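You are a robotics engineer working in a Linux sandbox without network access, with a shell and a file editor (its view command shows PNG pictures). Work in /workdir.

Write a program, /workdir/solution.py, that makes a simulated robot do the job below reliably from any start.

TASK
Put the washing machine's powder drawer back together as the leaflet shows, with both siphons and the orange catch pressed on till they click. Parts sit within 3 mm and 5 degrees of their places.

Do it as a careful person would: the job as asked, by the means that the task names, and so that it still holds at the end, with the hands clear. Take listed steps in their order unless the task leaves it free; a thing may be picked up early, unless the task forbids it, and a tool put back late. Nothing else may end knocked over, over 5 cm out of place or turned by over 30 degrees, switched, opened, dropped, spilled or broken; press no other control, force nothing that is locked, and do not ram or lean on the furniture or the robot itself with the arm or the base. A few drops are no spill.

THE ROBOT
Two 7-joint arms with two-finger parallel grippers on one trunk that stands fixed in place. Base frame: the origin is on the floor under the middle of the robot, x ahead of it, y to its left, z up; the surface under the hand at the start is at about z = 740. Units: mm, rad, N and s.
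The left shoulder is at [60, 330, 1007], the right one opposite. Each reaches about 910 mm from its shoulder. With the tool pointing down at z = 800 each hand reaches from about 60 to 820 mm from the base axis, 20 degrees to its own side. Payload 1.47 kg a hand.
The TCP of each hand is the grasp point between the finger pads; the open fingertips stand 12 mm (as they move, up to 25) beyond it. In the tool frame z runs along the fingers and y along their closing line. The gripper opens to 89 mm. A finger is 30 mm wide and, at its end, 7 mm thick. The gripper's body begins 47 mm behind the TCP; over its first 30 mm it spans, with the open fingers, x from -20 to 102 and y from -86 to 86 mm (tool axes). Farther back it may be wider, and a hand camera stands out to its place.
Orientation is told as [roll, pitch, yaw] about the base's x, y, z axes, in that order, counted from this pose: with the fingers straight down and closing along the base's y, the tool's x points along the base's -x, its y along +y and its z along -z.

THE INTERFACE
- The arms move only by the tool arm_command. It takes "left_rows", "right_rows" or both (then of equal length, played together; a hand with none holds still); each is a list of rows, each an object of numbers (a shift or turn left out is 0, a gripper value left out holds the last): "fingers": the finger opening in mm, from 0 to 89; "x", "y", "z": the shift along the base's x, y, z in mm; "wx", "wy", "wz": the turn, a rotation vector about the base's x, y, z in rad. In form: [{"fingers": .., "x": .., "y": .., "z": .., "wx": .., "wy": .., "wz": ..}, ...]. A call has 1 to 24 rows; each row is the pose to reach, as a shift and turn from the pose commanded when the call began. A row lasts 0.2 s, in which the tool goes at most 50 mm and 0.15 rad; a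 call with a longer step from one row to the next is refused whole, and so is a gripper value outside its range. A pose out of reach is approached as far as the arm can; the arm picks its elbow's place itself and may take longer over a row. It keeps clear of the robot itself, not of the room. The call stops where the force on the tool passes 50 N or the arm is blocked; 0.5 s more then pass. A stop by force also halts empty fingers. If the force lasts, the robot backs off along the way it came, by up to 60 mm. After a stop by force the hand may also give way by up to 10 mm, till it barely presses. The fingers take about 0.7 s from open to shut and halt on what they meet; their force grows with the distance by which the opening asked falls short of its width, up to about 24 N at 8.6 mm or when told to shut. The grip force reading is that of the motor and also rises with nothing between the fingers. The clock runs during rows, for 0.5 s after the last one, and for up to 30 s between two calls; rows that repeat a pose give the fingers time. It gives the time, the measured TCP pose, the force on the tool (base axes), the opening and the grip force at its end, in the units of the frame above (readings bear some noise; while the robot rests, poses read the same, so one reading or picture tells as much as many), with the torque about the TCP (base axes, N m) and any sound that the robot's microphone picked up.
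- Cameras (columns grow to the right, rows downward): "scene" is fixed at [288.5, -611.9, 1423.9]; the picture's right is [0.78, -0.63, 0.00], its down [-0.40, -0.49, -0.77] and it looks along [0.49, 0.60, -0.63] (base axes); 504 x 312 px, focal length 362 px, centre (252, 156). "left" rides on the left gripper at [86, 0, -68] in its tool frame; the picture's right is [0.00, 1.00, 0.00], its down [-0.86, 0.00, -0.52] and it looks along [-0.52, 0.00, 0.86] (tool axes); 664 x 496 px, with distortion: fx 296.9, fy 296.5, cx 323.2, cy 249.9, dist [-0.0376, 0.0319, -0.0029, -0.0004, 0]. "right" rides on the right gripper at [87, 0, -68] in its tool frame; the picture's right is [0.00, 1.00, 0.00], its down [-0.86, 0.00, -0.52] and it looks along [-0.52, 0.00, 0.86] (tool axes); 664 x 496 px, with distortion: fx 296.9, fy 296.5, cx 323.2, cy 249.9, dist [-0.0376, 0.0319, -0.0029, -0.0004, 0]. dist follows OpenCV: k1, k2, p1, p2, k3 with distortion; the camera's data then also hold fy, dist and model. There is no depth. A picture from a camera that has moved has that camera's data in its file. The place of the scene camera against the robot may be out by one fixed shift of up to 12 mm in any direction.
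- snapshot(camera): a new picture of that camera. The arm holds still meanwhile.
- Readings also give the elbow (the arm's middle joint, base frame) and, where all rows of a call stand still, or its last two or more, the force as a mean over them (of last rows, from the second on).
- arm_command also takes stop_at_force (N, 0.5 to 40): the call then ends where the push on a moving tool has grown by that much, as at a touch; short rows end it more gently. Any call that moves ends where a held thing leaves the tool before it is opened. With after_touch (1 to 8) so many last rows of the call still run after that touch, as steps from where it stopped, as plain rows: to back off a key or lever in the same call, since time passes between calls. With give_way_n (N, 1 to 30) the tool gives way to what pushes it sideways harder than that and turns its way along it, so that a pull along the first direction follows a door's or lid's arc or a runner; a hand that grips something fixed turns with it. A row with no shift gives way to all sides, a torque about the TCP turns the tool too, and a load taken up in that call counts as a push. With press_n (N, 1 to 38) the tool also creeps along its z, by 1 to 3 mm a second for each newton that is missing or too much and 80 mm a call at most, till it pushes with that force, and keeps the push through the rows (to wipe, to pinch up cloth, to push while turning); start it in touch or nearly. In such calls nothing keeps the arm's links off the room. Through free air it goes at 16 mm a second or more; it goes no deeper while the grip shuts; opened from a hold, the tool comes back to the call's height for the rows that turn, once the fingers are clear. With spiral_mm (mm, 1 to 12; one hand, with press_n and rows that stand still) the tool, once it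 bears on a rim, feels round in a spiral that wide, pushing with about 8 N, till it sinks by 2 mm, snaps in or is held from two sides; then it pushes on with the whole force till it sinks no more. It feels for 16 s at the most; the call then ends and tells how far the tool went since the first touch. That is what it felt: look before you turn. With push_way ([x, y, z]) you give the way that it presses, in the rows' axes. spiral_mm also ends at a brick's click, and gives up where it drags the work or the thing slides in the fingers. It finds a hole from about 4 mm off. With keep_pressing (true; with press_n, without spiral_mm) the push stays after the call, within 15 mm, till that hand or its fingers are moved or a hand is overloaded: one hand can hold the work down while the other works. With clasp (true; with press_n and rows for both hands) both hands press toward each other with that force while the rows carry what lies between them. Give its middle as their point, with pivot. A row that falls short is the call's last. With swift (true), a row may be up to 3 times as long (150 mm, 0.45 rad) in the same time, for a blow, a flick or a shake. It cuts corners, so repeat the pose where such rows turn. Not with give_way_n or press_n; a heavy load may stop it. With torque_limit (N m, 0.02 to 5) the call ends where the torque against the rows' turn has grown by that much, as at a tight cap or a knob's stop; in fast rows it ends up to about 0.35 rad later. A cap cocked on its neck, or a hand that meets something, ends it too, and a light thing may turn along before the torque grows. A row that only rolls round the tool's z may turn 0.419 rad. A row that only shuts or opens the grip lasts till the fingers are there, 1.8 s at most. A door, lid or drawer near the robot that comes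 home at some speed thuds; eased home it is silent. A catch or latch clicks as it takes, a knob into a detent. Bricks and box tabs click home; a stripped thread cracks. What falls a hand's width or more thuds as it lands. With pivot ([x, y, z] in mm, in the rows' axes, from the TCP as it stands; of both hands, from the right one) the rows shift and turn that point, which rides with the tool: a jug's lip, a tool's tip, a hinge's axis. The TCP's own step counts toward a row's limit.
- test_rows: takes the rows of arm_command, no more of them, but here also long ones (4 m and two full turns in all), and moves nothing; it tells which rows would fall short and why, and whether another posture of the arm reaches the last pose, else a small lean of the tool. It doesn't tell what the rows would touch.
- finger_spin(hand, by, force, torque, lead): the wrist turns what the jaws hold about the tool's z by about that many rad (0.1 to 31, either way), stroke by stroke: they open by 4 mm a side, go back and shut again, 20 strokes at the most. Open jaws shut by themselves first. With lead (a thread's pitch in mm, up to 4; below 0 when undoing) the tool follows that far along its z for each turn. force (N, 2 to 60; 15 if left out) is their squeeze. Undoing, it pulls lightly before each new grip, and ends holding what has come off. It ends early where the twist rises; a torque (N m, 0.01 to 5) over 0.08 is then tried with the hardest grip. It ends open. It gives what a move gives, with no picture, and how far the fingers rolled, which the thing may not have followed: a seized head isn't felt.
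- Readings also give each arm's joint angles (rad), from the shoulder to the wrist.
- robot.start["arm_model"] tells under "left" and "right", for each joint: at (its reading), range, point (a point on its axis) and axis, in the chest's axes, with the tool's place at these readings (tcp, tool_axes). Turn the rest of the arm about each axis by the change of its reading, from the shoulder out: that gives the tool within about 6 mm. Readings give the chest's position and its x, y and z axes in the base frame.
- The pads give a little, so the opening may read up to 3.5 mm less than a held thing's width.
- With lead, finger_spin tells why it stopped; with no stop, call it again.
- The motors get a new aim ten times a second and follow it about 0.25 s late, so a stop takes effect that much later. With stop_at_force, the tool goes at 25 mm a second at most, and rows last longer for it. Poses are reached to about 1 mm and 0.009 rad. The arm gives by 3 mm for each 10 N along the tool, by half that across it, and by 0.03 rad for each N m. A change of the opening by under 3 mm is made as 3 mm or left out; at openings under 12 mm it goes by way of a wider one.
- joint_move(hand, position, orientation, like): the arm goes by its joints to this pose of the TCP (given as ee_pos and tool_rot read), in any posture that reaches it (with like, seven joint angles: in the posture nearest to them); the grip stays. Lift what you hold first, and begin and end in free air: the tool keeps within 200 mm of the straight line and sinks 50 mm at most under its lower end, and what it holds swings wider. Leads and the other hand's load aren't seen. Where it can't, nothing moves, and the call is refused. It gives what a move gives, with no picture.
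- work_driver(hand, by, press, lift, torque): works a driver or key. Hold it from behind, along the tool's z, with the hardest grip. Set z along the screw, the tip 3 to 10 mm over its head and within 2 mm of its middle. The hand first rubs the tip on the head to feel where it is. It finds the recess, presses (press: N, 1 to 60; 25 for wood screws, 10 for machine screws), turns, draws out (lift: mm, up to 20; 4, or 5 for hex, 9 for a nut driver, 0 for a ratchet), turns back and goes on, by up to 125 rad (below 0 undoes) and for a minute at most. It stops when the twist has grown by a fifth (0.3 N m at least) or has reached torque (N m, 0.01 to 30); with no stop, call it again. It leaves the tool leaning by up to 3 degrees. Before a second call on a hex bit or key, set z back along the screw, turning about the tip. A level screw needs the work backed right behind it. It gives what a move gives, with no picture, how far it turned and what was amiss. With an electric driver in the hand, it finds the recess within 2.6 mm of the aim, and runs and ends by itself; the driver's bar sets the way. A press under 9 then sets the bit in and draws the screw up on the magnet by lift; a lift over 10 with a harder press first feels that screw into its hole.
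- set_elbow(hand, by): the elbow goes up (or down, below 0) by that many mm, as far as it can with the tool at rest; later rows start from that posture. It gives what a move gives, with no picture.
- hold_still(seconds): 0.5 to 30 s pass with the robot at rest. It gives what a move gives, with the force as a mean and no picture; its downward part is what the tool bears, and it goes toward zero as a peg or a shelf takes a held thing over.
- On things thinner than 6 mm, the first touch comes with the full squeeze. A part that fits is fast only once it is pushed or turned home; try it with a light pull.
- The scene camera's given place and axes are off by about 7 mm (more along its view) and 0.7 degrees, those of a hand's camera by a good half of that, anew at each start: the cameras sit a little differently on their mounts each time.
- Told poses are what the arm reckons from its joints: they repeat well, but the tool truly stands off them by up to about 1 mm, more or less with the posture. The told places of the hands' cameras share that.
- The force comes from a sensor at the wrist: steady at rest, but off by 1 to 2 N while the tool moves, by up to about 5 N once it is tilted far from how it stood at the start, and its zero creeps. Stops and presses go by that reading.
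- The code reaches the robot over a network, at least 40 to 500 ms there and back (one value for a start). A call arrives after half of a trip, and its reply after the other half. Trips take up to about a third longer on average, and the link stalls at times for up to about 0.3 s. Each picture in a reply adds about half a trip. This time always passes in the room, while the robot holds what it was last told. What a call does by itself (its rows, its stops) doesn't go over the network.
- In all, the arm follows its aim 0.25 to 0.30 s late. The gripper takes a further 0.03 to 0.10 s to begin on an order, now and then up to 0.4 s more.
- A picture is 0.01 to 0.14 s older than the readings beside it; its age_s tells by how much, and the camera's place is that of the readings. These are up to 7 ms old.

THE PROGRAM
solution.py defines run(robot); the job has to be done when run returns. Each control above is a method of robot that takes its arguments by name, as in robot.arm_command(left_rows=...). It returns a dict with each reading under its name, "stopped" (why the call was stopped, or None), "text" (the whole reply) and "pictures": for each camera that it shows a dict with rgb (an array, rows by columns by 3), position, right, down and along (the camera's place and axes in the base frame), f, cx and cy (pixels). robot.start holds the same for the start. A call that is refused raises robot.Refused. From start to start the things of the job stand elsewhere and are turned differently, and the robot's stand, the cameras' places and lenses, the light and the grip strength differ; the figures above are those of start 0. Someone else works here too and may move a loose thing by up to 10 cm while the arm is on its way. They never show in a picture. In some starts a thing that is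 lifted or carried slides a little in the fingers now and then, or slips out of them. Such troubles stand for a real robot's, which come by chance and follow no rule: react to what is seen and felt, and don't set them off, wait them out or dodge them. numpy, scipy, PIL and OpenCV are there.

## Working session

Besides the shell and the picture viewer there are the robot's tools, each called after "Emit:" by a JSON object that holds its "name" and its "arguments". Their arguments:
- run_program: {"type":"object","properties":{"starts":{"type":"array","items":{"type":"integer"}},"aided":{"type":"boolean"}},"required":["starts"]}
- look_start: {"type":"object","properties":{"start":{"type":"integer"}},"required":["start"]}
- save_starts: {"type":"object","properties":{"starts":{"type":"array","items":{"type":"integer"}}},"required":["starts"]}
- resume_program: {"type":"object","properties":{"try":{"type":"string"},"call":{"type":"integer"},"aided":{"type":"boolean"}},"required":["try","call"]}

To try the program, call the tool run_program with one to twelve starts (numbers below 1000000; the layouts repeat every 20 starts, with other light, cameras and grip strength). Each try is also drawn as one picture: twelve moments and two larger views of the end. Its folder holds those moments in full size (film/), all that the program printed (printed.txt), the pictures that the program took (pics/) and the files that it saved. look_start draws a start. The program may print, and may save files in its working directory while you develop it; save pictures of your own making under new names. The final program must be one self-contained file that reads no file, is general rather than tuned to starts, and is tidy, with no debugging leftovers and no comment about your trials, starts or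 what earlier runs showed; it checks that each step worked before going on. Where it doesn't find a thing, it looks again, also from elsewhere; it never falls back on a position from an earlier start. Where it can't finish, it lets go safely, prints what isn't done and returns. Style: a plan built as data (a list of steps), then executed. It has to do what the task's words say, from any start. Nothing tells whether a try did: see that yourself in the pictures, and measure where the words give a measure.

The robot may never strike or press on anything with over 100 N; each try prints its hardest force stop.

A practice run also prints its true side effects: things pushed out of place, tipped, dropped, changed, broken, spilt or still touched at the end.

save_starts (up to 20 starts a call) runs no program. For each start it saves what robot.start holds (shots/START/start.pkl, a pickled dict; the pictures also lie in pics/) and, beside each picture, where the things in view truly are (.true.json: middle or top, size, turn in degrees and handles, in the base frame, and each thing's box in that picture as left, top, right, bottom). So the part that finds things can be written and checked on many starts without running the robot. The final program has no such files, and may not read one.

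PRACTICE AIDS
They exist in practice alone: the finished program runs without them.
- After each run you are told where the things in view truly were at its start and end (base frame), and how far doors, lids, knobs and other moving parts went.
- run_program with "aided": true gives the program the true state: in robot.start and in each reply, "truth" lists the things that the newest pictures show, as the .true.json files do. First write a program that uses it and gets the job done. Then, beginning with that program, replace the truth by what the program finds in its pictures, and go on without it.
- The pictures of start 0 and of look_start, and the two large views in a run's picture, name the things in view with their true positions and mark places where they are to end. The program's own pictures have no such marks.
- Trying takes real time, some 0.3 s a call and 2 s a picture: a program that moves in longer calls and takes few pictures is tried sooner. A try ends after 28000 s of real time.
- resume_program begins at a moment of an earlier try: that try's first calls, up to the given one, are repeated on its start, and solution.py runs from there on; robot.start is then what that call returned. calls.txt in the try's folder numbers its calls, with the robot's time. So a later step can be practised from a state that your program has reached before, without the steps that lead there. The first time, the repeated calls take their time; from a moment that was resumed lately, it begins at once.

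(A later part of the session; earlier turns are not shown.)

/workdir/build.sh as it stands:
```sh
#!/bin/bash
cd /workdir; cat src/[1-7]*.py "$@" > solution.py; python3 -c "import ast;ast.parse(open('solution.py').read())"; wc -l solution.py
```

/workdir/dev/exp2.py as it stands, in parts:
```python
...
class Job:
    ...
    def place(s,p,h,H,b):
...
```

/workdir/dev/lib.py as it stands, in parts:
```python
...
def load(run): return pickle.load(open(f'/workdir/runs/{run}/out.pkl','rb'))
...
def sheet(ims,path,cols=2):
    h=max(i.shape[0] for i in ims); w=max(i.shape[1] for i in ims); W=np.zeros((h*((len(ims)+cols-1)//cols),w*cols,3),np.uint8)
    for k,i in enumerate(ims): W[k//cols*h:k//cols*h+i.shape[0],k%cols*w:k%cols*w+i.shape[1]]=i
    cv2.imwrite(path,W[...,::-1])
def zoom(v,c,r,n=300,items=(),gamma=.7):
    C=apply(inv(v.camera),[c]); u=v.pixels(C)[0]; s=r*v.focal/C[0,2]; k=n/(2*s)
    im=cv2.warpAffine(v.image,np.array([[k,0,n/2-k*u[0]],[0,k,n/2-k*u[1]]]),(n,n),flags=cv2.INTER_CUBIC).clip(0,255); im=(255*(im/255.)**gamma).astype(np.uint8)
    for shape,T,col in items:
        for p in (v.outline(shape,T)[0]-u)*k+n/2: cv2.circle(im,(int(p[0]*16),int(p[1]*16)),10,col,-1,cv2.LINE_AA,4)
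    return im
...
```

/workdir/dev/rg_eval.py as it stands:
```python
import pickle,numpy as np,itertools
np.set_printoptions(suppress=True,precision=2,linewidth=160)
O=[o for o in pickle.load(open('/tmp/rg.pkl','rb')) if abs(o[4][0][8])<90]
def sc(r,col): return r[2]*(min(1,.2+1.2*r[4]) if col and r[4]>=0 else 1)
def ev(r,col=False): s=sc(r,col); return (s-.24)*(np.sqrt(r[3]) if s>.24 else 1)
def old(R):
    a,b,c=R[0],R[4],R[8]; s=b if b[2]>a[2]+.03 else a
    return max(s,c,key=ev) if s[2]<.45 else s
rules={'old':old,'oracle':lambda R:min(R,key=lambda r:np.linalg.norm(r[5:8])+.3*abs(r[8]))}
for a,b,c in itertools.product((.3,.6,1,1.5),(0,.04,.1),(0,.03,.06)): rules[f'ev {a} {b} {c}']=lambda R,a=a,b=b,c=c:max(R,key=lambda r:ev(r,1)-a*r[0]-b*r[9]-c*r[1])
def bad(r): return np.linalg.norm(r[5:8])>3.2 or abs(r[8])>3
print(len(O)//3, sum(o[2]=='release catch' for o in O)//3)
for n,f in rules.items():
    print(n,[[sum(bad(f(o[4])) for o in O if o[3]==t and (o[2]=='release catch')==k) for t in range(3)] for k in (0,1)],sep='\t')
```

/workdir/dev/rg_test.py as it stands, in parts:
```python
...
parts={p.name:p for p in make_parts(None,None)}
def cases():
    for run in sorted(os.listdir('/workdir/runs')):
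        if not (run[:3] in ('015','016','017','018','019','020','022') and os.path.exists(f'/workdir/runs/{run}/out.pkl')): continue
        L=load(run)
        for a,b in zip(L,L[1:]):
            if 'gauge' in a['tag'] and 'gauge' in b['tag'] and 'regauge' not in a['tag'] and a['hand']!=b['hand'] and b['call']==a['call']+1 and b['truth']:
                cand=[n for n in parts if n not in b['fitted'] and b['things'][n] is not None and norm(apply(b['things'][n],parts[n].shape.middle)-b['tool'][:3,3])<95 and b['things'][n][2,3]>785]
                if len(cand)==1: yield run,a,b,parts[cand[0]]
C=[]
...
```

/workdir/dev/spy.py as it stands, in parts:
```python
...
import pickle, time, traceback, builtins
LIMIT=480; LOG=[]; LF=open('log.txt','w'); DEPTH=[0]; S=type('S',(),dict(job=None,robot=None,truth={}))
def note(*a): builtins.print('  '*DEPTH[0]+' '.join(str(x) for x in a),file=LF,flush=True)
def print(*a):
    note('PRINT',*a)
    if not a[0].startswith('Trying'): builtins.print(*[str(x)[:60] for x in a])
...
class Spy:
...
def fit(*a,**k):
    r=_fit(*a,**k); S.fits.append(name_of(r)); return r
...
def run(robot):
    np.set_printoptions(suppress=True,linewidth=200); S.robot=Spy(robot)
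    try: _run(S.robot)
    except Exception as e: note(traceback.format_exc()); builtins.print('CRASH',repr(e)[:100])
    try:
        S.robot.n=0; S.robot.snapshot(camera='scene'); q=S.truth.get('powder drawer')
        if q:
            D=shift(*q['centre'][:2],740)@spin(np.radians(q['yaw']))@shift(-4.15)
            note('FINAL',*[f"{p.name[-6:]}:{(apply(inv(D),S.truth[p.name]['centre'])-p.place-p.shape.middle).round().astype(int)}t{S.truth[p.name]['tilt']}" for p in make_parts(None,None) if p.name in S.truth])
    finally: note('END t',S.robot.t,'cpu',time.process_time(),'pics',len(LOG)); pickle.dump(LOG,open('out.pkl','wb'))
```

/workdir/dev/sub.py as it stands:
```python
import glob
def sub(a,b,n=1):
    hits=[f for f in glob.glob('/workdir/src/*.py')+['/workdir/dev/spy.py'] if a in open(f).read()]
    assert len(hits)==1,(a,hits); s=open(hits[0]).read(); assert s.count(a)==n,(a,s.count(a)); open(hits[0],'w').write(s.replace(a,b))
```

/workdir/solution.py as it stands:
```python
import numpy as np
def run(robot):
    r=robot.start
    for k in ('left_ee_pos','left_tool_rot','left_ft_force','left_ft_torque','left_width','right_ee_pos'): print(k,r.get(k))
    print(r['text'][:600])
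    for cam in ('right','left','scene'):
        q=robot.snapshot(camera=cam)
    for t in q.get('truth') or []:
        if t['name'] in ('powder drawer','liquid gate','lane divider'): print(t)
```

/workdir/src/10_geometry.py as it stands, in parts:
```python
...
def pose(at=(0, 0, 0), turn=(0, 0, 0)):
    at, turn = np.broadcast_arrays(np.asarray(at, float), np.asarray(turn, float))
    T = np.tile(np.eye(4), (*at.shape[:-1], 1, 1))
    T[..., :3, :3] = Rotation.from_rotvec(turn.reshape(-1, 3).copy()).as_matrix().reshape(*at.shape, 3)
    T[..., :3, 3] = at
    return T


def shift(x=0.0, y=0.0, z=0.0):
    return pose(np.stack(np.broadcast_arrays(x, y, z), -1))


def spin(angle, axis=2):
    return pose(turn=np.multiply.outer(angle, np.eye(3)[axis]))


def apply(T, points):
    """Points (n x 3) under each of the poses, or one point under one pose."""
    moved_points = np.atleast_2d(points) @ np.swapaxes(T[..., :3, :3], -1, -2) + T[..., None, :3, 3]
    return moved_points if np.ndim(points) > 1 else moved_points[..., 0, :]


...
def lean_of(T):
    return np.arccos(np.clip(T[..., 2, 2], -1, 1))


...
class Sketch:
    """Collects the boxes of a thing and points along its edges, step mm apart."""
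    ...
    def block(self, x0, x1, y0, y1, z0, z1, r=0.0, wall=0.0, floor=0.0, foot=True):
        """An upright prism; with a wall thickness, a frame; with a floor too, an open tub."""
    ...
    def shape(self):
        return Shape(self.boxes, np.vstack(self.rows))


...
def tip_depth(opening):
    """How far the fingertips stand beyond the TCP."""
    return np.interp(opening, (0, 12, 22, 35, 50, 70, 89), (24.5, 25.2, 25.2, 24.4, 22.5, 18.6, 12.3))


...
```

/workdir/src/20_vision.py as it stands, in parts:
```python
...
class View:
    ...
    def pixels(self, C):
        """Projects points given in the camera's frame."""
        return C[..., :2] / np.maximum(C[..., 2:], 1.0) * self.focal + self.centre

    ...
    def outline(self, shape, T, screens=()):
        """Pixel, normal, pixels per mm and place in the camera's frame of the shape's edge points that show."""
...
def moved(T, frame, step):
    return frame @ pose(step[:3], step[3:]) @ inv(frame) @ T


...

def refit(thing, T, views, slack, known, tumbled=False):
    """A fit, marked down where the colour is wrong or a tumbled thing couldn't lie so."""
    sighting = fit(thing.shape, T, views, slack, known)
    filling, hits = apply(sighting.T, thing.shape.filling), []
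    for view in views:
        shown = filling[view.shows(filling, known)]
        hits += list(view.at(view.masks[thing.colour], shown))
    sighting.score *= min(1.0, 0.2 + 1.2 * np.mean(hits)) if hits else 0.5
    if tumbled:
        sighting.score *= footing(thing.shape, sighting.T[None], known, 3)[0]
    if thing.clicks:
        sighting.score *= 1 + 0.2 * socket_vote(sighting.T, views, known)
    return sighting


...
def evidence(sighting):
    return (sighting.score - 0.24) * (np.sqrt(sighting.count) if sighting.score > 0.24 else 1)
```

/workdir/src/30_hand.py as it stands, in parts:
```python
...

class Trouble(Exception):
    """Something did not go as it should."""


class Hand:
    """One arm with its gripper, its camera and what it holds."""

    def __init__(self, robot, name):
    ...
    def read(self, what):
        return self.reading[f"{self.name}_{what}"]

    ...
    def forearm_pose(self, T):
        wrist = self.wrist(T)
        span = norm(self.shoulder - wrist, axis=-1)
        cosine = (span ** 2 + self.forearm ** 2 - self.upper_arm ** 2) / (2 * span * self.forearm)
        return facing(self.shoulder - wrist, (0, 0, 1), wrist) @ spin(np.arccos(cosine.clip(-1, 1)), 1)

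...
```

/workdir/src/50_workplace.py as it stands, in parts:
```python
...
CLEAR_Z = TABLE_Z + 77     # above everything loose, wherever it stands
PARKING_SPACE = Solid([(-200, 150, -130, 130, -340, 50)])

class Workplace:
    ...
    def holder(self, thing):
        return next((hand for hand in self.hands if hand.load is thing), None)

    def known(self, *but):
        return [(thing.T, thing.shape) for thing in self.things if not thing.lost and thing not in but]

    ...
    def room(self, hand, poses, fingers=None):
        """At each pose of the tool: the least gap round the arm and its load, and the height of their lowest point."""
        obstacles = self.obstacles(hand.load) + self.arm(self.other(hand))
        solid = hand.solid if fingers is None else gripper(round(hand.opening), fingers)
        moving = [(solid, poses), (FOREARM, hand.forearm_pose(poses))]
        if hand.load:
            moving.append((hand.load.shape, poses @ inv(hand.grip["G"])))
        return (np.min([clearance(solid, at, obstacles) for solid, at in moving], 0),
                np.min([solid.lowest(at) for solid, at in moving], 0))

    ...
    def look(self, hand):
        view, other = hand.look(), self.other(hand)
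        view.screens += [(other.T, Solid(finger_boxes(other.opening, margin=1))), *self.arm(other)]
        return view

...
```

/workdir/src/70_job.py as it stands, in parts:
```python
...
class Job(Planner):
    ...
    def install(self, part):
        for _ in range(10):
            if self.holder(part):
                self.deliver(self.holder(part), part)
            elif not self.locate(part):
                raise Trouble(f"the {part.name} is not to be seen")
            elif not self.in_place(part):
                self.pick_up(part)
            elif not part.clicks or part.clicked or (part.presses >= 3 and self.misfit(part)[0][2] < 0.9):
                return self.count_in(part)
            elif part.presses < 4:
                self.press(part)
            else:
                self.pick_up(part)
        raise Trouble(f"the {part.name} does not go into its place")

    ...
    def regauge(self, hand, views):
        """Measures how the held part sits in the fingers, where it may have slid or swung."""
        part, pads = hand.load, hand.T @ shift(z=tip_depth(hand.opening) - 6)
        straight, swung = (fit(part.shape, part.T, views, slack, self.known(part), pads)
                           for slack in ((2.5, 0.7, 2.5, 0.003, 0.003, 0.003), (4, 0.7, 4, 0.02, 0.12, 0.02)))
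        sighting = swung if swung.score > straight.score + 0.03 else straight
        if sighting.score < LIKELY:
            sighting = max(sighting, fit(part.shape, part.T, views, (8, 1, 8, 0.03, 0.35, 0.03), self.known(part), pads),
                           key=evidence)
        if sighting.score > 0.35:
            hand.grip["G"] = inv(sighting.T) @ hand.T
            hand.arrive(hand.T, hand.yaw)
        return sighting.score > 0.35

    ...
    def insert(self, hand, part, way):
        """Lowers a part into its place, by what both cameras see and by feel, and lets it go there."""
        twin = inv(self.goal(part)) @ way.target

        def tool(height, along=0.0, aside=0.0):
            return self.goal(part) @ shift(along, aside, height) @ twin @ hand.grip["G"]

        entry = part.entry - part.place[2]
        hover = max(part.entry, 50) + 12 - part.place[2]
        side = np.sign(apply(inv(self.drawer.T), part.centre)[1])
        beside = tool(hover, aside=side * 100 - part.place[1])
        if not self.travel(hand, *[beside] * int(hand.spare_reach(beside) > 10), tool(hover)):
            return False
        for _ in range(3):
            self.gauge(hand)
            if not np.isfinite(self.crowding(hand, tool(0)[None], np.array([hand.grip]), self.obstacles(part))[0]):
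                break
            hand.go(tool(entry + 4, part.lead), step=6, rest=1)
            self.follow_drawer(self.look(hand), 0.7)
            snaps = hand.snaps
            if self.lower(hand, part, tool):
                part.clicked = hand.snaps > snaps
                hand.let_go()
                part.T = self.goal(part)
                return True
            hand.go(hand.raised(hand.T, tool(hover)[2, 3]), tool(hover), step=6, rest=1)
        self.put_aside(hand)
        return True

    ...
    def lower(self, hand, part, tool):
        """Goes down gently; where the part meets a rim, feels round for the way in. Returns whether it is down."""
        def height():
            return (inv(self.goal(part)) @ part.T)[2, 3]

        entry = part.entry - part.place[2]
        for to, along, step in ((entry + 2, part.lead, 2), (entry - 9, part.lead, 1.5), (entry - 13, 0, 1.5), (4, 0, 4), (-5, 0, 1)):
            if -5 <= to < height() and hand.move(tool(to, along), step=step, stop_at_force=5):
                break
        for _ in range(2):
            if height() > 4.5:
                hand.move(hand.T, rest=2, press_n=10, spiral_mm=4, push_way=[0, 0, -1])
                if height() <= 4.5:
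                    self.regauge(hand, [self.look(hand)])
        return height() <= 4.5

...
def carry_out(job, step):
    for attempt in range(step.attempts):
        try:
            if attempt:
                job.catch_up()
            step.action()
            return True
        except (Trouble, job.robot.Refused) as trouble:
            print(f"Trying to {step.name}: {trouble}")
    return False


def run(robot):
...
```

```bash
cd /workdir/dev && sed -n '1,/^print(len(C))/p' rg_test.py | sed "s/if len(cand)==1: yield/if len(cand)==1 and cand[0]=='release catch' and run!='017_start21': yield/" > rg_catch.py && cat >> rg_catch.py <<'E'
ims=[]; p=parts['release catch']
pickle.dump([{**c,'views':[(v.image,v.told,v.hand.mount_error) for v in c['views']],'known':None} for c in C],open('/tmp/cc.pkl','wb'))
SL=[(2.5, 0.7, 2.5, 0.003, 0.003, 0.003), (4, 0.7, 4, 0.02, 0.12, 0.02)]
for c in C:
    pads=c['tool']@shift(z=19); S=[fit(p.shape,c['T'],c['views'],s,c['known'],pads) for s in SL]
    print(c['run'],c['call'],'prior',(apply(c['T'],p.shape.middle)-c['truth']).round(1),round(np.degrees(lean_of(c['T']))),c['tilt'],*[f"{s.score:.2f}/{s.count} {(apply(s.T,p.shape.middle)-c['truth']).round(1)} {np.degrees(lean_of(s.T)):.0f}" for s in S])
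    for v in c['views']:
        im=zoom(v,c['truth'],22,240); k=240/44
        C0=apply(inv(v.camera),[c['truth']]); u=v.pixels(C0)[0]; kk=240/(2*22*v.focal/C0[0,2])
        for T,col in((c['T'],(0,0,255)),(S[1].T,(0,255,0))):
            for q in (v.outline(p.shape,T,c['known'])[0]-u)*kk+120: cv2.circle(im,(int(q[0]*16),int(q[1]*16)),12,col,-1,cv2.LINE_AA,4)
        ims.append(im)
sheet(ims,'/tmp/a.png',8)
E
python rg_catch.py
```

```text
17
016_start27 290 prior [-1.2 -0.2 -0.3] 0 0 0.80/97 [-1.2 -0.2  0.2] 0 0.94/99 [-1.2 -0.  -0.2] 2
017_start0 357 prior [-0.   0.5 -1.7] 0 0 0.67/47 [ 0.9  0.5 -1. ] 0 0.88/51 [ 1.4  0.5 -0.5] 2
017_start0 388 prior [ 1.2 -0.2  0.1] 0 5 0.45/51 [ 0.6 -0.2 -0.5] 0 0.69/78 [ 1.5 -1.4  0.3] 3
017_start0 431 prior [ 1.8  0.2 -0.1] 0 6 0.45/51 [ 1.4  0.4 -0.1] 0 0.60/81 [ 1.4 -0.7 -0.3] 3
017_start28 284 prior [ 0.9 -0.  -0.7] 0 0 0.73/183 [ 1.   0.3 -1.4] 0 0.94/182 [ 1.   0.2 -1.6] 4
017_start4 448 prior [0.6 0.3 0.1] 0 0 0.80/47 [ 0.3  0.3 -2. ] 0 0.96/47 [ 1.5  0.3 -0.6] 4
017_start4 470 prior [ 0.2  0.  -0.9] 0 0 0.82/47 [-0.   0.1 -1.8] 0 0.95/48 [ 0.8  0.  -0.7] 3
017_start4 555 prior [-0.7 -0.4  3. ] 0 16 0.47/78 [ 1.5 -0.5  1.3] 0 0.34/105 [ 0.5 -1.2 -0. ] 2
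017_start4 579 prior [-0.7 -0.2 -2.8] 0 0 0.66/47 [-0.3 -0.2 -2.6] 0 0.92/48 [ 0.9 -0.2 -1.2] 3
018_start41 1027 prior [0.3 1.3 0.8] 0 0 0.84/49 [ 1.5  1.4 -0.7] 0 0.92/47 [-2.5  1.3  4. ] 4
018_start42 442 prior [ 0.3 -1.7 -1.4] 0 0 0.59/122 [ 1.5 -1.5 -0.2] 0 0.71/120 [ 1.6 -1.5 -0.4] 6
018_start43 434 prior [-1.   0.3  0.1] 0 0 0.68/47 [-0.9  0.3  0.8] 0 0.92/48 [0.2 0.3 2.2] 3
019_start45 368 prior [ 0.1 -0.6  0.1] 0 0 0.62/75 [-0.  -0.4 -0.1] 0 0.81/58 [ 2.9 -0.4  2.8] 5
020_start45 402 prior [-0.1 -0.9 -0.6] 0 1 0.72/165 [-0.5 -0.8 -0.3] 0 0.77/166 [-0.5 -0.8 -0.2] 1
020_start46 584 prior [-0.3 -0.4 -0.6] 0 0 0.73/113 [-0.7 -0.6 -0.1] 0 0.84/114 [-0.5 -0.6  0.1] 2
020_start47 540 prior [ 0.  -0.7 -0.1] 0 0 0.65/94 [ 0.  -0.9  0.6] 0 0.88/94 [ 0.  -0.6  0. ] 2
022_start112 442 prior [ 0.  -0.4  2.3] 0 1 0.67/89 [ 0.   1.4 -1. ] 0 0.81/87 [ 0.2  0.6 -0.3] 2
```

View /tmp/a.png

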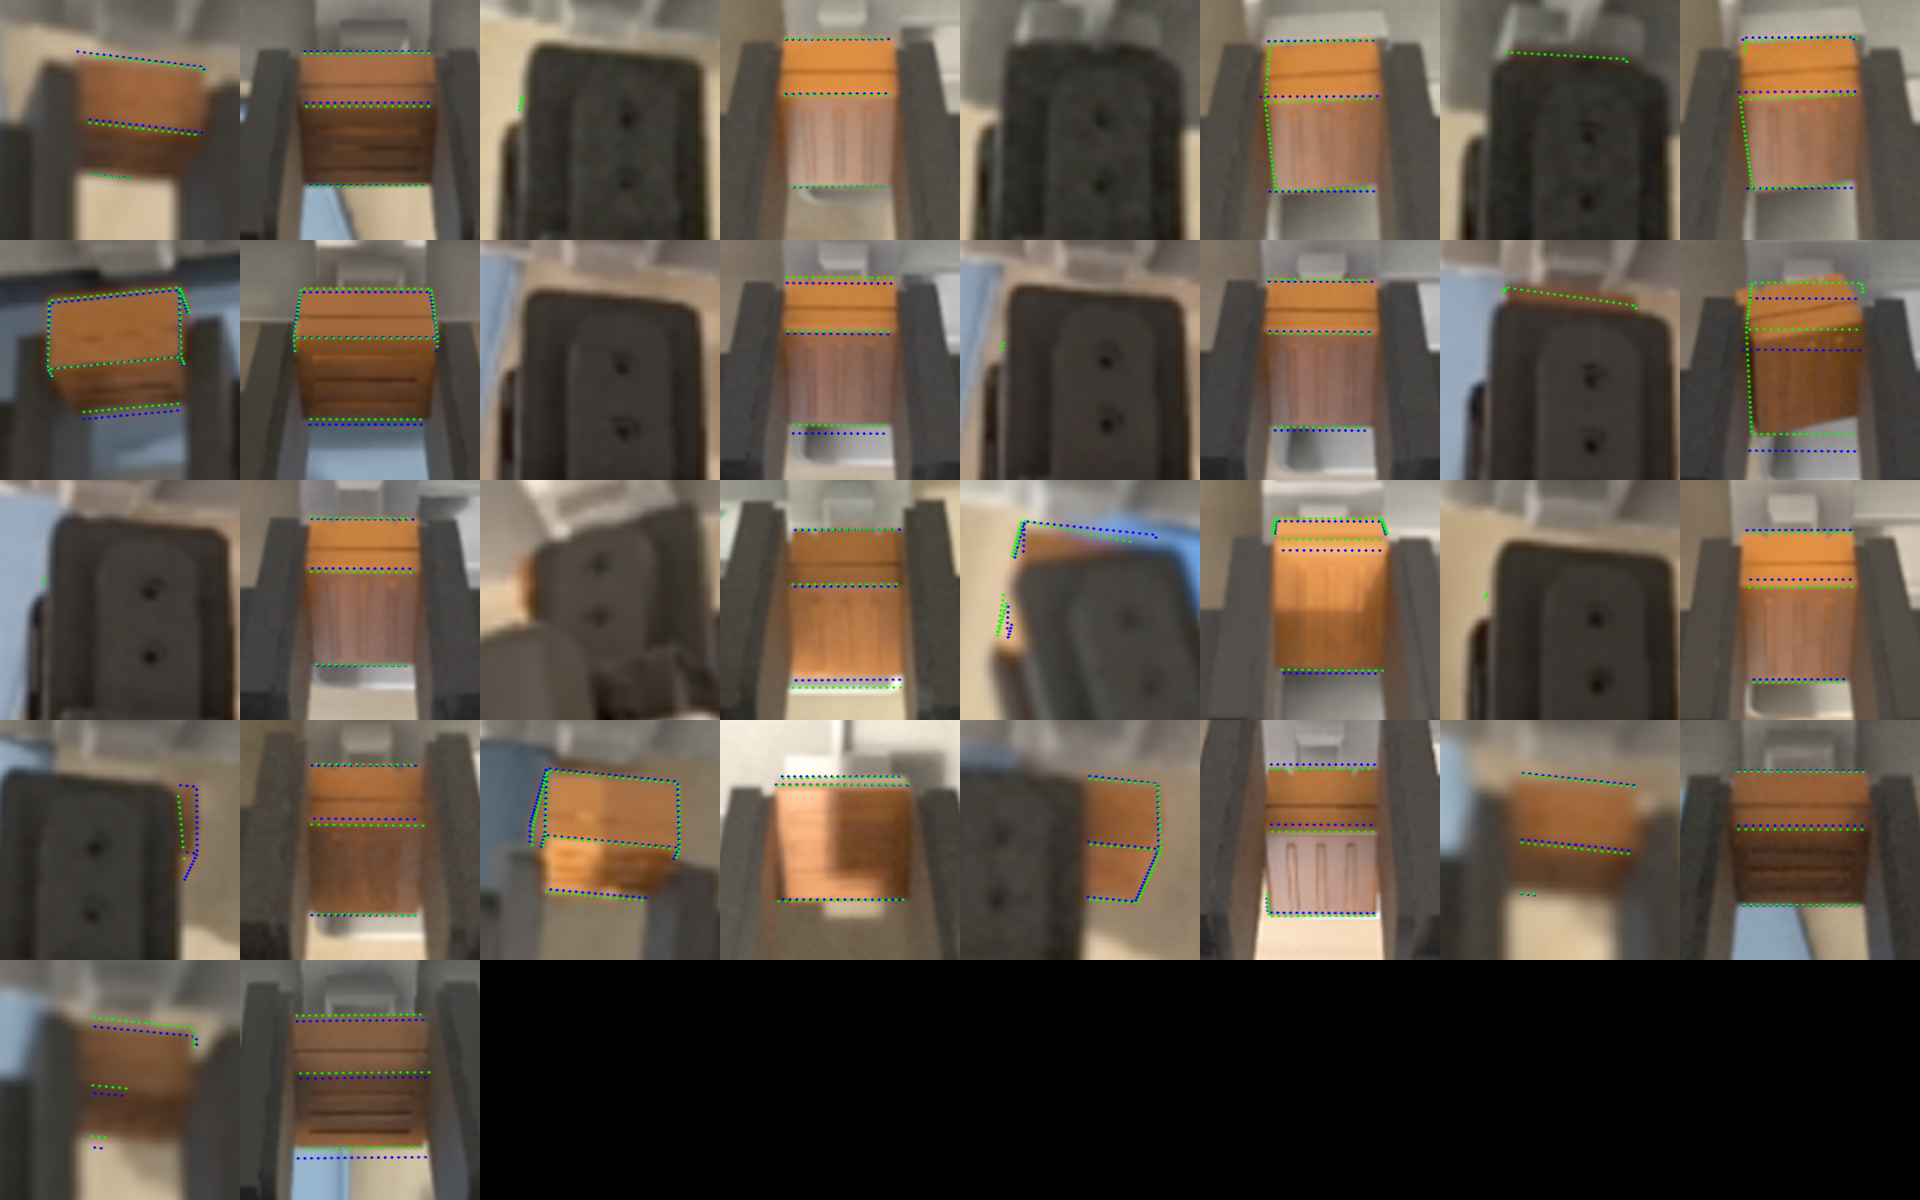

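```bash
cd /workdir/dev && sed -n '1,/^print(len(C))/p' rg_catch.py > rg_catch2.py && cat >> rg_catch2.py <<'E'
C=[c for c in C if c['tilt']<2]
for hx,hy,h in [(10.05,12,13.7),(10.05,12,13.3),(10.05,12,13),(10.05,12,12.7),(10.05,12,12.3),(9.8,11.8,13),(9.8,11.8,12.6),(9.8,11.8,13.4),(10.3,12.2,13),(9.6,11.6,13)]:
    sh=Sketch(1.2).block(-hx,hx,-hy,hy,0,h).shape(); R=[]
    for c in C:
        pads=c['tool']@shift(z=19); a,b=[fit(sh,c['T'],c['views'],s,c['known'],pads) for s in [(1.2, 0.7, 1.2, 0.003, 0.003, 0.003), (1.2, 0.7, 1.2, 0.02, 0.12, 0.02)]]
        R.append((a.score,b.score,np.degrees(lean_of(b.T)),norm(apply(a.T,(0,0,6.85))-c['truth'])))
    print(hx,hy,h,np.mean(R,0))
E
python rg_catch2.py
```

```text
17
10.05 12 13.7 [0.71 0.85 2.68 1.45]
10.05 12 13.3 [0.72 0.8  2.45 1.35]
10.05 12 13 [0.7  0.82 4.36 1.44]
10.05 12 12.7 [0.65 0.81 5.08 1.61]
10.05 12 12.3 [0.57 0.81 6.47 1.85]
9.8 11.8 13 [0.65 0.82 5.22 1.63]
9.8 11.8 12.6 [0.59 0.8  5.73 1.8 ]
9.8 11.8 13.4 [0.7  0.84 4.18 1.49]
10.3 12.2 13 [0.7  0.79 3.9  1.31]
9.6 11.6 13 [0.65 0.79 6.08 1.94]
```

```bash
cd /workdir/dev && python - <<'E' | sed 's/np.int64//g'
src=open('rg_eval.py').read().split("for a,b,c in")[0]; exec(src)
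rad={'release catch':17,'lane divider':42,'liquid gate':42,'softener siphon':24,'bleach siphon':24,'dosing insert':50,'softener lid':64,'drawer front':92}
def bad(r): return np.linalg.norm(r[5:8])>3.2 or abs(r[8])>3
for a,b,c,p in [(25,0,2,1),(25,1.5,1.2,1),(30,2,1,1),(35,2,1,1),(30,3,0,1),(40,2,1,1),(30,0,3,1),(35,0,2,1)]:
    f=lambda o:max(o[4],key=lambda r:ev(r,1)-(a*r[0]+b*r[9]+c*r[1])/rad[o[2]]**p)
    print(a,b,c,[[sum(bad(f(o)) for o in O if o[3]==t and (o[2]=='release catch')==k) for t in range(3)] for k in (0,1)],sep='\t')
a,b,c,p=35,0,2,1
for o in O:
    if bad(r:=f(o)) and o[2]!='release catch': print(o[:4],r,'oracle',rules['oracle'](o[4])[[0,1,2,3,5,6,7,8]])
E
```

```text
25	0	2	[[(3), (3), (12)], [(5), (6), (12)]]
25	1.5	1.2	[[(3), (3), (12)], [(5), (7), (12)]]
30	2	1	[[(3), (3), (12)], [(3), (7), (11)]]
35	2	1	[[(3), (3), (13)], [(3), (5), (12)]]
30	3	0	[[(3), (3), (13)], [(5), (9), (13)]]
40	2	1	[[(3), (3), (14)], [(3), (6), (11)]]
30	0	3	[[(3), (3), (13)], [(3), (5), (12)]]
35	0	2	[[(3), (3), (15)], [(3), (5), (10)]]
('016_start27', 149, 'softener siphon', 2) [  0.     8.     0.49 109.     1.     3.53  -0.78  -2.09  17.74  11.46] oracle [  1.     8.     0.63 101.     0.36  -0.42  -1.38   3.22]
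('017_start0', 191, 'bleach siphon', 2) [  0.     8.     0.56 120.     1.     2.45  -0.19  -1.13   8.63   6.64] oracle [  1.     0.     0.62 103.     0.9    0.58  -0.45   0.09]
('017_start0', 217, 'bleach siphon', 2) [  1.     8.     0.64 105.     1.     1.83   0.17  -0.86   3.75   9.26] oracle [  2.     8.     0.64 106.     1.81   0.12  -0.87   3.7 ]
('017_start21', 171, 'softener siphon', 2) [  0.     0.     0.63 109.     1.    -0.11  -0.48  -1.03   4.16   2.19] oracle [  1.     0.     0.75 108.    -1.03  -0.63  -0.56   0.19]
('017_start21', 216, 'bleach siphon', 2) [  1.     0.     0.71 100.     1.    -1.51  -0.41  -0.77   3.05   2.83] oracle [  1.     0.     0.71 100.    -1.51  -0.41  -0.77   3.05]
('017_start28', 184, 'bleach siphon', 2) [  0.     8.     0.54 122.     1.     3.79  -0.01  -2.74  15.41   6.16] oracle [  2.     8.     0.75 109.     0.71  -0.3   -1.49   0.41]
('017_start4', 348, 'bleach siphon', 2) [  0.     0.     0.47 113.     1.    -0.48   0.79  -2.64  11.2    5.14] oracle [  2.     8.     0.71 106.     0.31  -0.22  -1.7    0.8 ]
('018_start42', 202, 'softener siphon', 2) [  1.     0.     0.73 101.     1.     0.93  -1.13  -2.07   3.42   8.22] oracle [  2.     0.     0.81 102.     0.32  -1.14  -1.87   0.46]
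('019_start46', 340, 'lane divider', 0) [  1.     0.     0.78 272.     0.97  -1.57  -0.45  -4.12   0.27   8.19] oracle [  0.     0.     0.74 249.    -1.56  -0.24  -3.91   0.08]
('019_start46', 340, 'lane divider', 1) [  1.    16.     0.78 272.     0.97  -1.56  -0.46  -4.12   0.27  25.6 ] oracle [  0.    16.     0.74 249.    -1.56  -0.23  -3.89   0.08]
('019_start46', 340, 'lane divider', 2) [  1.     0.     0.77 271.     0.97  -1.54  -0.37  -4.08   0.35  13.74] oracle [  0.     8.     0.51 245.    -0.72  -0.2   -1.85   6.13]
('019_start46', 365, 'lane divider', 2) [  1.    24.     0.67 303.     1.     2.39  -0.52  -2.34  -0.11  31.27] oracle [  1.    24.     0.67 303.     2.39  -0.52  -2.34  -0.11]
('019_start46', 389, 'lane divider', 0) [  1.     8.     0.48 334.     0.97  14.4   -0.06  -1.51 -30.88  11.51] oracle [  1.     8.     0.48 334.    14.4   -0.06  -1.51 -30.88]
('019_start46', 389, 'lane divider', 1) [  0.     0.     0.42 283.     0.93  16.74   0.03  18.32 -36.53   2.13] oracle [  1.    16.     0.48 316.    14.48  -0.12  -0.05 -31.2 ]
('019_start46', 389, 'lane divider', 2) [  1.     8.     0.49 322.     1.    13.86  -0.04  -6.46 -30.82  16.77] oracle [  0.    16.     0.47 208.    10.1   -0.08  -2.97 -22.48]
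('019_start46', 801, 'bleach siphon', 0) [  0.     0.     0.63 141.     1.     1.36  -0.71  -5.75   0.29   2.85] oracle [  2.     8.     0.62 145.     1.69  -0.68  -5.07   0.24]
('019_start46', 801, 'bleach siphon', 1) [  0.     8.     0.63 143.     1.     1.49  -0.7   -5.52   0.28  11.22] oracle [  0.     0.     0.57 142.     3.11  -0.61  -0.48   0.34]
('019_start46', 801, 'bleach siphon', 2) [  0.     0.     0.43 112.     1.    -2.6   -0.67  -1.08  19.2    1.34] oracle [  1.     0.     0.48 125.    -0.8   -0.93   2.35  16.31]
('020_start46', 377, 'bleach siphon', 2) [  1.     0.     0.75 108.     1.    -1.91   0.26  -0.43   3.03   4.99] oracle [  2.     8.     0.73 110.    -1.28   0.11  -0.27   0.31]
('020_start46', 473, 'dosing insert', 2) [  0.     0.     0.32 479.     0.86 -14.58   0.61   0.87  -7.82   6.53] oracle [  2.     0.     0.28 483.    -7.83   0.72   0.5    5.66]
('022_start112', 313, 'bleach siphon', 2) [  1.     0.     0.73 110.     1.    -1.74   0.62  -1.32   3.09   3.75] oracle [  1.     0.     0.73 110.    -1.74   0.62  -1.32   3.09]
```

```bash
cd /workdir/dev && python - <<'E'
from sub import sub
sub('''        part, pads = hand.load, hand.T @ shift(z=tip_depth(hand.opening) - 6)
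        straight, swung = (fit(part.shape, part.T, views, slack, self.known(part), pads)
                           for slack in ((2.5, 0.7, 2.5, 0.003, 0.003, 0.003), (4, 0.7, 4, 0.02, 0.12, 0.02)))
        sighting = swung if swung.score > straight.score + 0.03 else straight
        if sighting.score < LIKELY:
            sighting = max(sighting, fit(part.shape, part.T, views, (8, 1, 8, 0.03, 0.35, 0.03), self.known(part), pads),
                           key=evidence)
        if sighting.score > 0.35:
''','''        part, pads = hand.load, hand.T @ shift(z=tip_depth(hand.opening) - 6)
        straight, loose = (2.5, 0.7, 2.5, 0.003, 0.003, 0.003), (4, 0.7, 4, 0.02, 0.12, 0.02)
        swings = [(0, straight, 0), *((swing, loose, 26 + 20 * abs(swing)) for swing in np.linspace(-0.75, 0.75, 7))]
        trials, sag = [], pads[2, :3] * (-1, 0, -1)
        for slide, (swing, slack, doubt) in product((0, 8, 16, 24), swings):
            guess = moved(part.T, pads, np.append(slide * sag, (0, swing, 0)))
            trials.append((refit(part, guess, views, slack, self.known(part), frame=pads), doubt + 2 * slide))
        sighting, _ = max(trials, key=lambda trial: evidence(trial[0]) - trial[1] / part.shape.radius)
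        if sighting.score > 0.35:
''')
sub('''def refit(thing, T, views, slack, known, tumbled=False):''','''def refit(thing, T, views, slack, known, tumbled=False, frame=None):''')
sub('''    sighting = fit(thing.shape, T, views, slack, known)
    filling''','''    sighting = fit(thing.shape, T, views, slack, known, frame)
    filling''')
E
grep -n "regauge" /workdir/src/*.py
sed -n '1,/^print(len(C))/p' rg_test.py > rg_test2.py && cat >> rg_test2.py <<'E'
rng=np.random.default_rng(0); res=[]
for c in C:
    p=parts[c['name']]
    if c['tilt']>90: continue
    pads=c['tool']@shift(z=19); sag=pads[:3,:3]@(pads[2,:3]*(-1,0,-1))
    for trial in (0,2):
        slid=(0,0,rng.uniform(0,12))[trial]; sw=(0,0,rng.uniform(-.7,.7))[trial]
        T=pose(-slid*sag)@pads@spin(sw,1)@inv(pads)@c['T']; p.T=T
        h=types.SimpleNamespace(load=p,T=c['tool'],opening=10,grip={'G':inv(T)@c['tool']},yaw=0); h.arrive=lambda *a:None
        t=time.time(); ok=Job.regauge(types.SimpleNamespace(known=lambda p:c['known']),h,c['views']); t=time.time()-t
        F=c['tool']@inv(h.grip['G']); e=apply(F,p.shape.middle)-c['truth']; a=np.degrees(lean_of(F))-c['tilt']
        res.append((trial,norm(e),abs(a),t))
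        if norm(e)>3.2 or abs(a)>3.5: print(c['run'],c['call'],p.name,trial,ok,e.round(1),round(a),'swing',round(np.degrees(sw)),flush=True)
    for v in c['views']: vars(v).pop('masks',None)
res=np.array(res); print(np.median(res[res[:,0]==0],0),np.median(res[res[:,0]==2],0))
E
(OMP_NUM_THREADS=1 OPENBLAS_NUM_THREADS=1 python rg_test2.py > /tmp/rg2.txt 2>&1 &) ; cd /workdir; cat > dev/peek2.py <<'E'
def run(robot):
    r=robot.start; print(list(r.keys())); print(list(r.get('pictures',{}).keys()))
E
cp dev/peek2.py solution.py
```

```text
/workdir/src/70_job.py:159:    def regauge(self, hand, views):
/workdir/src/70_job.py:179:        self.regauge(giver, part.views)
/workdir/src/70_job.py:242:        self.regauge(hand, [side_view, own_view])
/workdir/src/70_job.py:257:                    self.regauge(hand, [self.look(hand)])
```

Emit:
{"name": "resume_program", "arguments": {"try": "021_start112", "call": 266, "aided": true}}

```text
start 112: the program ran to its end; ended at 757 s after 0 calls; force stops 0; side effects: none; picture: runs/025_start112/film.png
truly, at the start (base frame, mm): powder drawer middle [517.0, 27.0, 769.0], turned 143.0 degrees; liquid gate middle [660.0, 390.0, 775.0], turned -90.0 degrees; lane divider middle [660.0, 320.0, 775.0], turned -90.0 degrees; dosing insert middle [540.0, -245.0, 776.0], turned -90.0 degrees; softener lid middle [645.0, -255.0, 756.0], turned -90.0 degrees; drawer front middle [595.0, -355.0, 780.0], turned -90.0 degrees; softener siphon middle [660.0, 250.0, 763.0], turned -90.0 degrees; bleach siphon middle [560.0, 380.0, 763.0], turned -90.0 degrees; release catch middle [523.0, 323.0, 751.0], turned 9.0 degrees; blue parts tray middle [615.0, 320.0, 749.0], turned -90.0 degrees
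truly, at the end (base frame, mm): powder drawer middle [654.0, -54.0, 769.0], turned -117.0 degrees; liquid gate middle [668.0, 43.0, 746.0], turned -53.0 degrees; lane divider middle [686.0, -60.0, 775.0], turned -117.0 degrees; dosing insert middle [541.0, -260.0, 776.0], turned -93.0 degrees; softener lid middle [645.0, -274.0, 756.0], turned -92.0 degrees; drawer front middle [591.0, -373.0, 780.0], turned -92.0 degrees; softener siphon middle [660.0, 250.0, 763.0], turned -90.0 degrees; drawer leaflet middle [867.0, 23.0, 873.0], turned -89.0 degrees; teal parts tray middle [594.0, -308.0, 746.0], turned -93.0 degrees; blue parts tray middle [615.0, 320.0, 749.0], turned -90.0 degrees
['stopped', 'text', 't', 'left_ee_pos', 'left_tool_rot', 'left_ft_force', 'left_ft_torque', 'left_width', 'left_gripper_force', 'left_joint angles', 'left_elbow', 'right_ee_pos', 'right_tool_rot', 'right_ft_force', 'right_ft_torque', 'right_width', 'right_gripper_force', 'right_joint angles', 'right_elbow', 'chest position', 'chest axes', 'taken', 'truth', 'pictures', 'arm_model']
['left']
```

```bash
cd /workdir/dev && python - <<'E'
from sub import sub
sub('''        moving = [(solid, poses), (FOREARM, hand.forearm_pose(poses))]
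        if hand.load:
            moving.append((hand.load.shape, poses @ inv(hand.grip["G"])))
''','''        moving = [(solid, poses), (FOREARM, hand.forearm_pose(poses))]
        if hand.load:
            moving += [(hand.load.shape, shift(z=-sag) @ poses @ inv(hand.grip["G"])) for sag in (0, SAG)]
''')
sub('''PARKING_SPACE =''','''SAG = 15                   # how far a carried part may slide down in the fingers unnoticed
PARKING_SPACE =''')
sub('''hover = max(part.entry, 50) + 12 - part.place[2]''','''hover = max(part.entry, 50) + SAG + 8 - part.place[2]''')
sub('''                    self.regauge(hand, [self.look(hand)])
        return height() <= 4.5''','''                    self.regauge(hand, [self.look(hand)])
        return height() <= max(4.5, entry - 20)''')
sub('''Goes down gently; where the part meets a rim, feels round for the way in. Returns whether it is down."""''','''Goes down gently; where the part meets a rim, feels round for the way in. Returns whether it went in."""''')
sub('''class Trouble(Exception):
    """Something did not go as it should."""
''','''class Trouble(Exception):
    """Something did not go as it should."""


class Hopeless(Trouble):
    """Trying again would not help."""
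''')
sub('''        for _ in range(10):
            if self.holder(part):''','''        for _ in range(24):
            if self.holder(part):''')
sub('''raise Trouble(f"the {part.name} does not go into its place")''','''raise Hopeless(f"the {part.name} does not go into its place")''')
sub('''            print(f"Trying to {step.name}: {trouble}")
''','''            print(f"Trying to {step.name}: {trouble}")
            if isinstance(trouble, Hopeless):
                break
''')
sub('LIMIT=480','LIMIT=900')
sub('''    np.set_printoptions(suppress=True,linewidth=200); S.robot=Spy(robot)
''','''    np.set_printoptions(suppress=True,linewidth=200); S.robot=Spy(robot)
    if robot.start['t']>1:
        for h in ('left','right'): robot.start['pictures'][h]=robot.snapshot(camera=h)['pictures'][h]
        def init(self,r,n,old=Hand.__init__): old(self,r,n); self.wrist_back,self.wrist_aside=WRIST
        Hand.__init__=init
''')
import pickle,glob,types
from lib import *
st=pickle.load(open(sorted(glob.glob('/workdir/shots/*/start.pkl'))[0],'rb'))
h=Hand(types.SimpleNamespace(start=st),'left'); print(h.wrist_back,h.wrist_aside)
sub('LIMIT=900',f'WRIST={float(h.wrist_back):.1f},{float(h.wrist_aside):.1f}; LIMIT=900')
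E
cat /tmp/rg2.txt; cd /workdir; ./build.sh dev/spy.py
```

```text
246.9432515491767 75.75731327284507
1966 solution.py
```

Emit:
{"name": "resume_program", "arguments": {"try": "021_start112", "call": 266, "aided": true}}

```text
start 112: the program ran to its end; ended at 2190 s after 531 calls; force stops 0; side effects: none; picture: runs/026_start112/film.png
truly, at the start (base frame, mm): powder drawer middle [517.0, 27.0, 769.0], turned 143.0 degrees; liquid gate middle [660.0, 390.0, 775.0], turned -90.0 degrees; lane divider middle [660.0, 320.0, 775.0], turned -90.0 degrees; dosing insert middle [540.0, -245.0, 776.0], turned -90.0 degrees; softener lid middle [645.0, -255.0, 756.0], turned -90.0 degrees; drawer front middle [595.0, -355.0, 780.0], turned -90.0 degrees; softener siphon middle [660.0, 250.0, 763.0], turned -90.0 degrees; bleach siphon middle [560.0, 380.0, 763.0], turned -90.0 degrees; release catch middle [523.0, 323.0, 751.0], turned 9.0 degrees; blue parts tray middle [615.0, 320.0, 749.0], turned -90.0 degrees
truly, at the end (base frame, mm): powder drawer middle [517.0, -32.0, 769.0], turned -87.0 degrees; liquid gate middle [483.0, 0.0, 775.0], turned 94.0 degrees; lane divider middle [548.0, -22.0, 775.0], turned -87.0 degrees; dosing insert middle [490.0, -124.0, 776.0], turned -87.0 degrees; softener lid middle [553.0, -93.0, 795.0], turned -87.0 degrees; drawer front middle [525.0, -164.0, 778.0], turned -87.0 degrees; softener siphon middle [551.0, -66.0, 767.0], turned -93.0 degrees; teal parts tray middle [594.0, -308.0, 746.0], turned -92.0 degrees
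The drawer is back together.
```

```bash
cd /workdir; cat /tmp/rg2.txt; awk '/install\(lane/{p=1} /install\(softener siphon/{p=0} p' runs/026_start112/log.txt | cut -c1-170 | head -90; tail -3 runs/026_start112/log.txt
```

```text
130
017_start0 357 release catch 2 True [4.8 0.6 0.9] 6 swing -6
017_start0 388 release catch 0 True [-2.7 -0.9 -4.2] 8 swing 0
017_start0 431 release catch 0 True [-1.5 -0.4 -3.8] 7 swing 0
017_start0 431 release catch 2 True [5.6 0.2 5.5] 52 swing 23
017_start28 284 release catch 0 True [ 1.   0.2 -1.6] 4 swing 0
017_start28 284 release catch 2 True [ 1.   0.2 -1.6] 4 swing -7
017_start4 448 release catch 0 True [ 1.5  0.3 -0.6] 4 swing 0
017_start4 448 release catch 2 True [ 1.6  0.3 -0.5] 4 swing 29
017_start4 555 release catch 0 True [ 1.9 -1.4  1.7] -16 swing 0
017_start4 555 release catch 2 True [ 2.7 -0.5 16.1] 9 swing 25
017_start4 579 release catch 2 True [ 1.3 -0.3 -0.8] 4 swing 20
018_start41 1027 release catch 2 True [-2.5  1.3  4.1] 3 swing 2
018_start42 442 release catch 2 True [ 2.  -1.1  0. ] 9 swing -9
018_start43 434 release catch 2 True [-0.9  0.4  8.5] 39 swing 39
019_start45 368 release catch 2 True [ 0.4 -0.5 -0.7] 31 swing -31
019_start46 340 lane divider 0 True [-1.6 -0.4 -4.1] 0 swing 0
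019_start46 340 lane divider 2 True [-1.5 -0.5 -4.1] 0 swing 39
019_start46 365 lane divider 2 True [ 1.3 -0.6 -3.1] 76 swing 38
019_start46 389 lane divider 2 True [19.9 -0.2 20.2] -36 swing -2
019_start46 801 bleach siphon 0 True [ 1.4 -0.7 -5.6] 0 swing 0
019_start46 801 bleach siphon 2 True [ 2.6 -0.8 -3.9] 2 swing 21
[0.   1.16 0.28 2.22] [2.   1.2  0.61 1.93]
install(lane divider) #67
  REJECT lane divider 0.33/713 [614 321 771] lean 0 yaw -90 | err [ 79 304  -4] 0 -90
  REJECT lane divider 0.31/555 [614 321 771] lean 0 yaw -90 | err [ 79 304  -4] 0 -90
  REJECT lane divider 0.00/358 [614 321 771] lean 0 yaw -90 | err [ 79 304  -4] 0 -90
  accept lane divider 0.46/563 [533  87 789] lean 89 yaw 35 | err [-2 70 14] 0 -90
  examine(lane divider) #95
    accept lane divider 0.69/420 [534  18 775] lean 0 yaw 90 | err [-1  1  0] 0 -90
  in_place True [ 0.4 -0.4 -0.2] [ -0.    0.  179.9]
install(liquid gate) #101
  REJECT liquid gate 0.13/508 [614 321 771] lean 0 yaw -90 | err [143 220  25] 90 -93
  REJECT liquid gate 0.19/635 [614 321 771] lean 0 yaw -90 | err [143 220  25] 90 -93
  REJECT liquid gate 0.12/745 [614 321 771] lean 0 yaw -90 | err [143 220  25] 90 -93
  accept liquid gate 0.83/230 [472 101 746] lean 90 yaw 90 | err [1 0 0] 90 -93
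  examine(liquid gate) #128
    accept liquid gate 0.65/542 [471 101 746] lean 90 yaw 91 | err [0 0 0] 90 -93
  drag(liquid gate) #135
  examine(liquid gate) #139
    accept liquid gate 0.72/568 [471  78 746] lean 90 yaw -88 | err [0 1 0] 90 -92
  drag(liquid gate) #147
  examine(liquid gate) #151
    accept liquid gate 0.71/505 [470 102 746] lean 90 yaw 91 | err [0 0 0] 90 -93
  drag(liquid gate) #158
  examine(liquid gate) #162
    accept liquid gate 0.72/484 [473 104 746] lean 90 yaw -90 | err [0 0 0] 90 -94
  drag(liquid gate) #170
  examine(liquid gate) #174
    accept liquid gate 0.67/490 [470  80 746] lean 90 yaw 90 | err [0 0 0] 90 -93
  drag(liquid gate) #182
  examine(liquid gate) #186
    accept liquid gate 0.74/593 [471  71 746] lean 90 yaw 92 | err [0 1 0] 90 -91
  drag(liquid gate) #193
  examine(liquid gate) #198
    accept liquid gate 0.79/554 [472  62 746] lean 90 yaw 92 | err [0 0 0] 90 -92
  drag(liquid gate) #205
  examine(liquid gate) #209
    accept liquid gate 0.73/550 [473  55 746] lean 90 yaw 92 | err [0 0 0] 90 -91
  drag(liquid gate) #217
  examine(liquid gate) #221
    accept liquid gate 0.73/401 [474  47 746] lean 90 yaw 93 | err [0 0 0] 90 -91
  drag(liquid gate) #228
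  examine(liquid gate) #232
    accept liquid gate 0.67/458 [476  39 746] lean 90 yaw 93 | err [0 0 0] 90 -90
  take(left, liquid gate, grip(w61/69 tip[ 1.  0. 31.] z[1. 0. 0.] c72)) #239
  put_aside(left) #245
    set_down(left, liquid gate, <set_down 163 grip(w61/69 tip[ 1.  0. 31.] z[1. 0. 0.] c72) at [346. 132. 743.]>) #245
  examine(liquid gate) #249
    accept liquid gate 0.79/765 [360 160 742] lean 90 yaw 63 | err [0 0 0] 90 -117
  take(left, liquid gate, grip(w59/75 tip[ 1.  0. 31.] z[1. 0. 0.] c60)) #257
  hand_over(left, liquid gate, <hand_over 173 grip(w59/75 tip[ 1.  0. 31.] z[1. 0. 0.] c60) at [376. 175. 836.] next grip(w4/20 tip[ 0.  0. 27.] z[ 0. -0. -1.] c13)>) #26
    regauge True ['0.77/283', '0.29/430', '0.53/305', '0.70/298', '0.75/226', '0.78/281', '0.40/281', '0.37/241', '0.76/283', '0.24/378', '0.70/311', '0.71/229', '0.76/23
    take(right, liquid gate, grip(w4/20 tip[ 0.  0. 27.] z[ 0. -0. -1.] c13)) #272
  insert(right, liquid gate, <insert 17 grip(w4/20 tip[ 0.  0. 27.] z[ 0. -0. -1.] c13) at [478.   2. 744.]>) #282
    drawer by left 0.72/866 [0.5 1.  0.1] [-0.  -0.3  0.3]
    drawer by right 0.72/900 [-0.1  0.7 -0.2] [0.1 0.  0.4]
    regauge True ['0.76/297', '0.31/233', '0.36/277', '0.80/287', '0.79/286', '0.79/286', '0.51/277', '0.52/297', '0.76/297', '0.36/252', '0.45/289', '0.79/287', '0.78/29
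    drawer by right 0.68/863 [0.  0.1 0.1] [0. 0. 0.]
    lower True [-0.4  0.5  0.9] [  -0.4    0.5 -180. ]
  examine(liquid gate) #298
    accept liquid gate 0.64/335 [479   2 775] lean 0 yaw -86 | err [0 0 0] 0 93
  in_place True [-0.2  0.8 -0.2] [ 0.  -0.   0.3]
PRINT The drawer is back together.
FINAL ivider:[1 0 0]t0 d gate:[ 0 -1  0]t0 siphon:[0 0 0]t0 siphon:[1 0 0]t0 insert:[1 0 0]t0 er lid:[0 1 1]t0  catch:[ 1 -1  0]t0  front:[1 1 1]t1
END t 2189.0 cpu 226.862017527 pics 151
```

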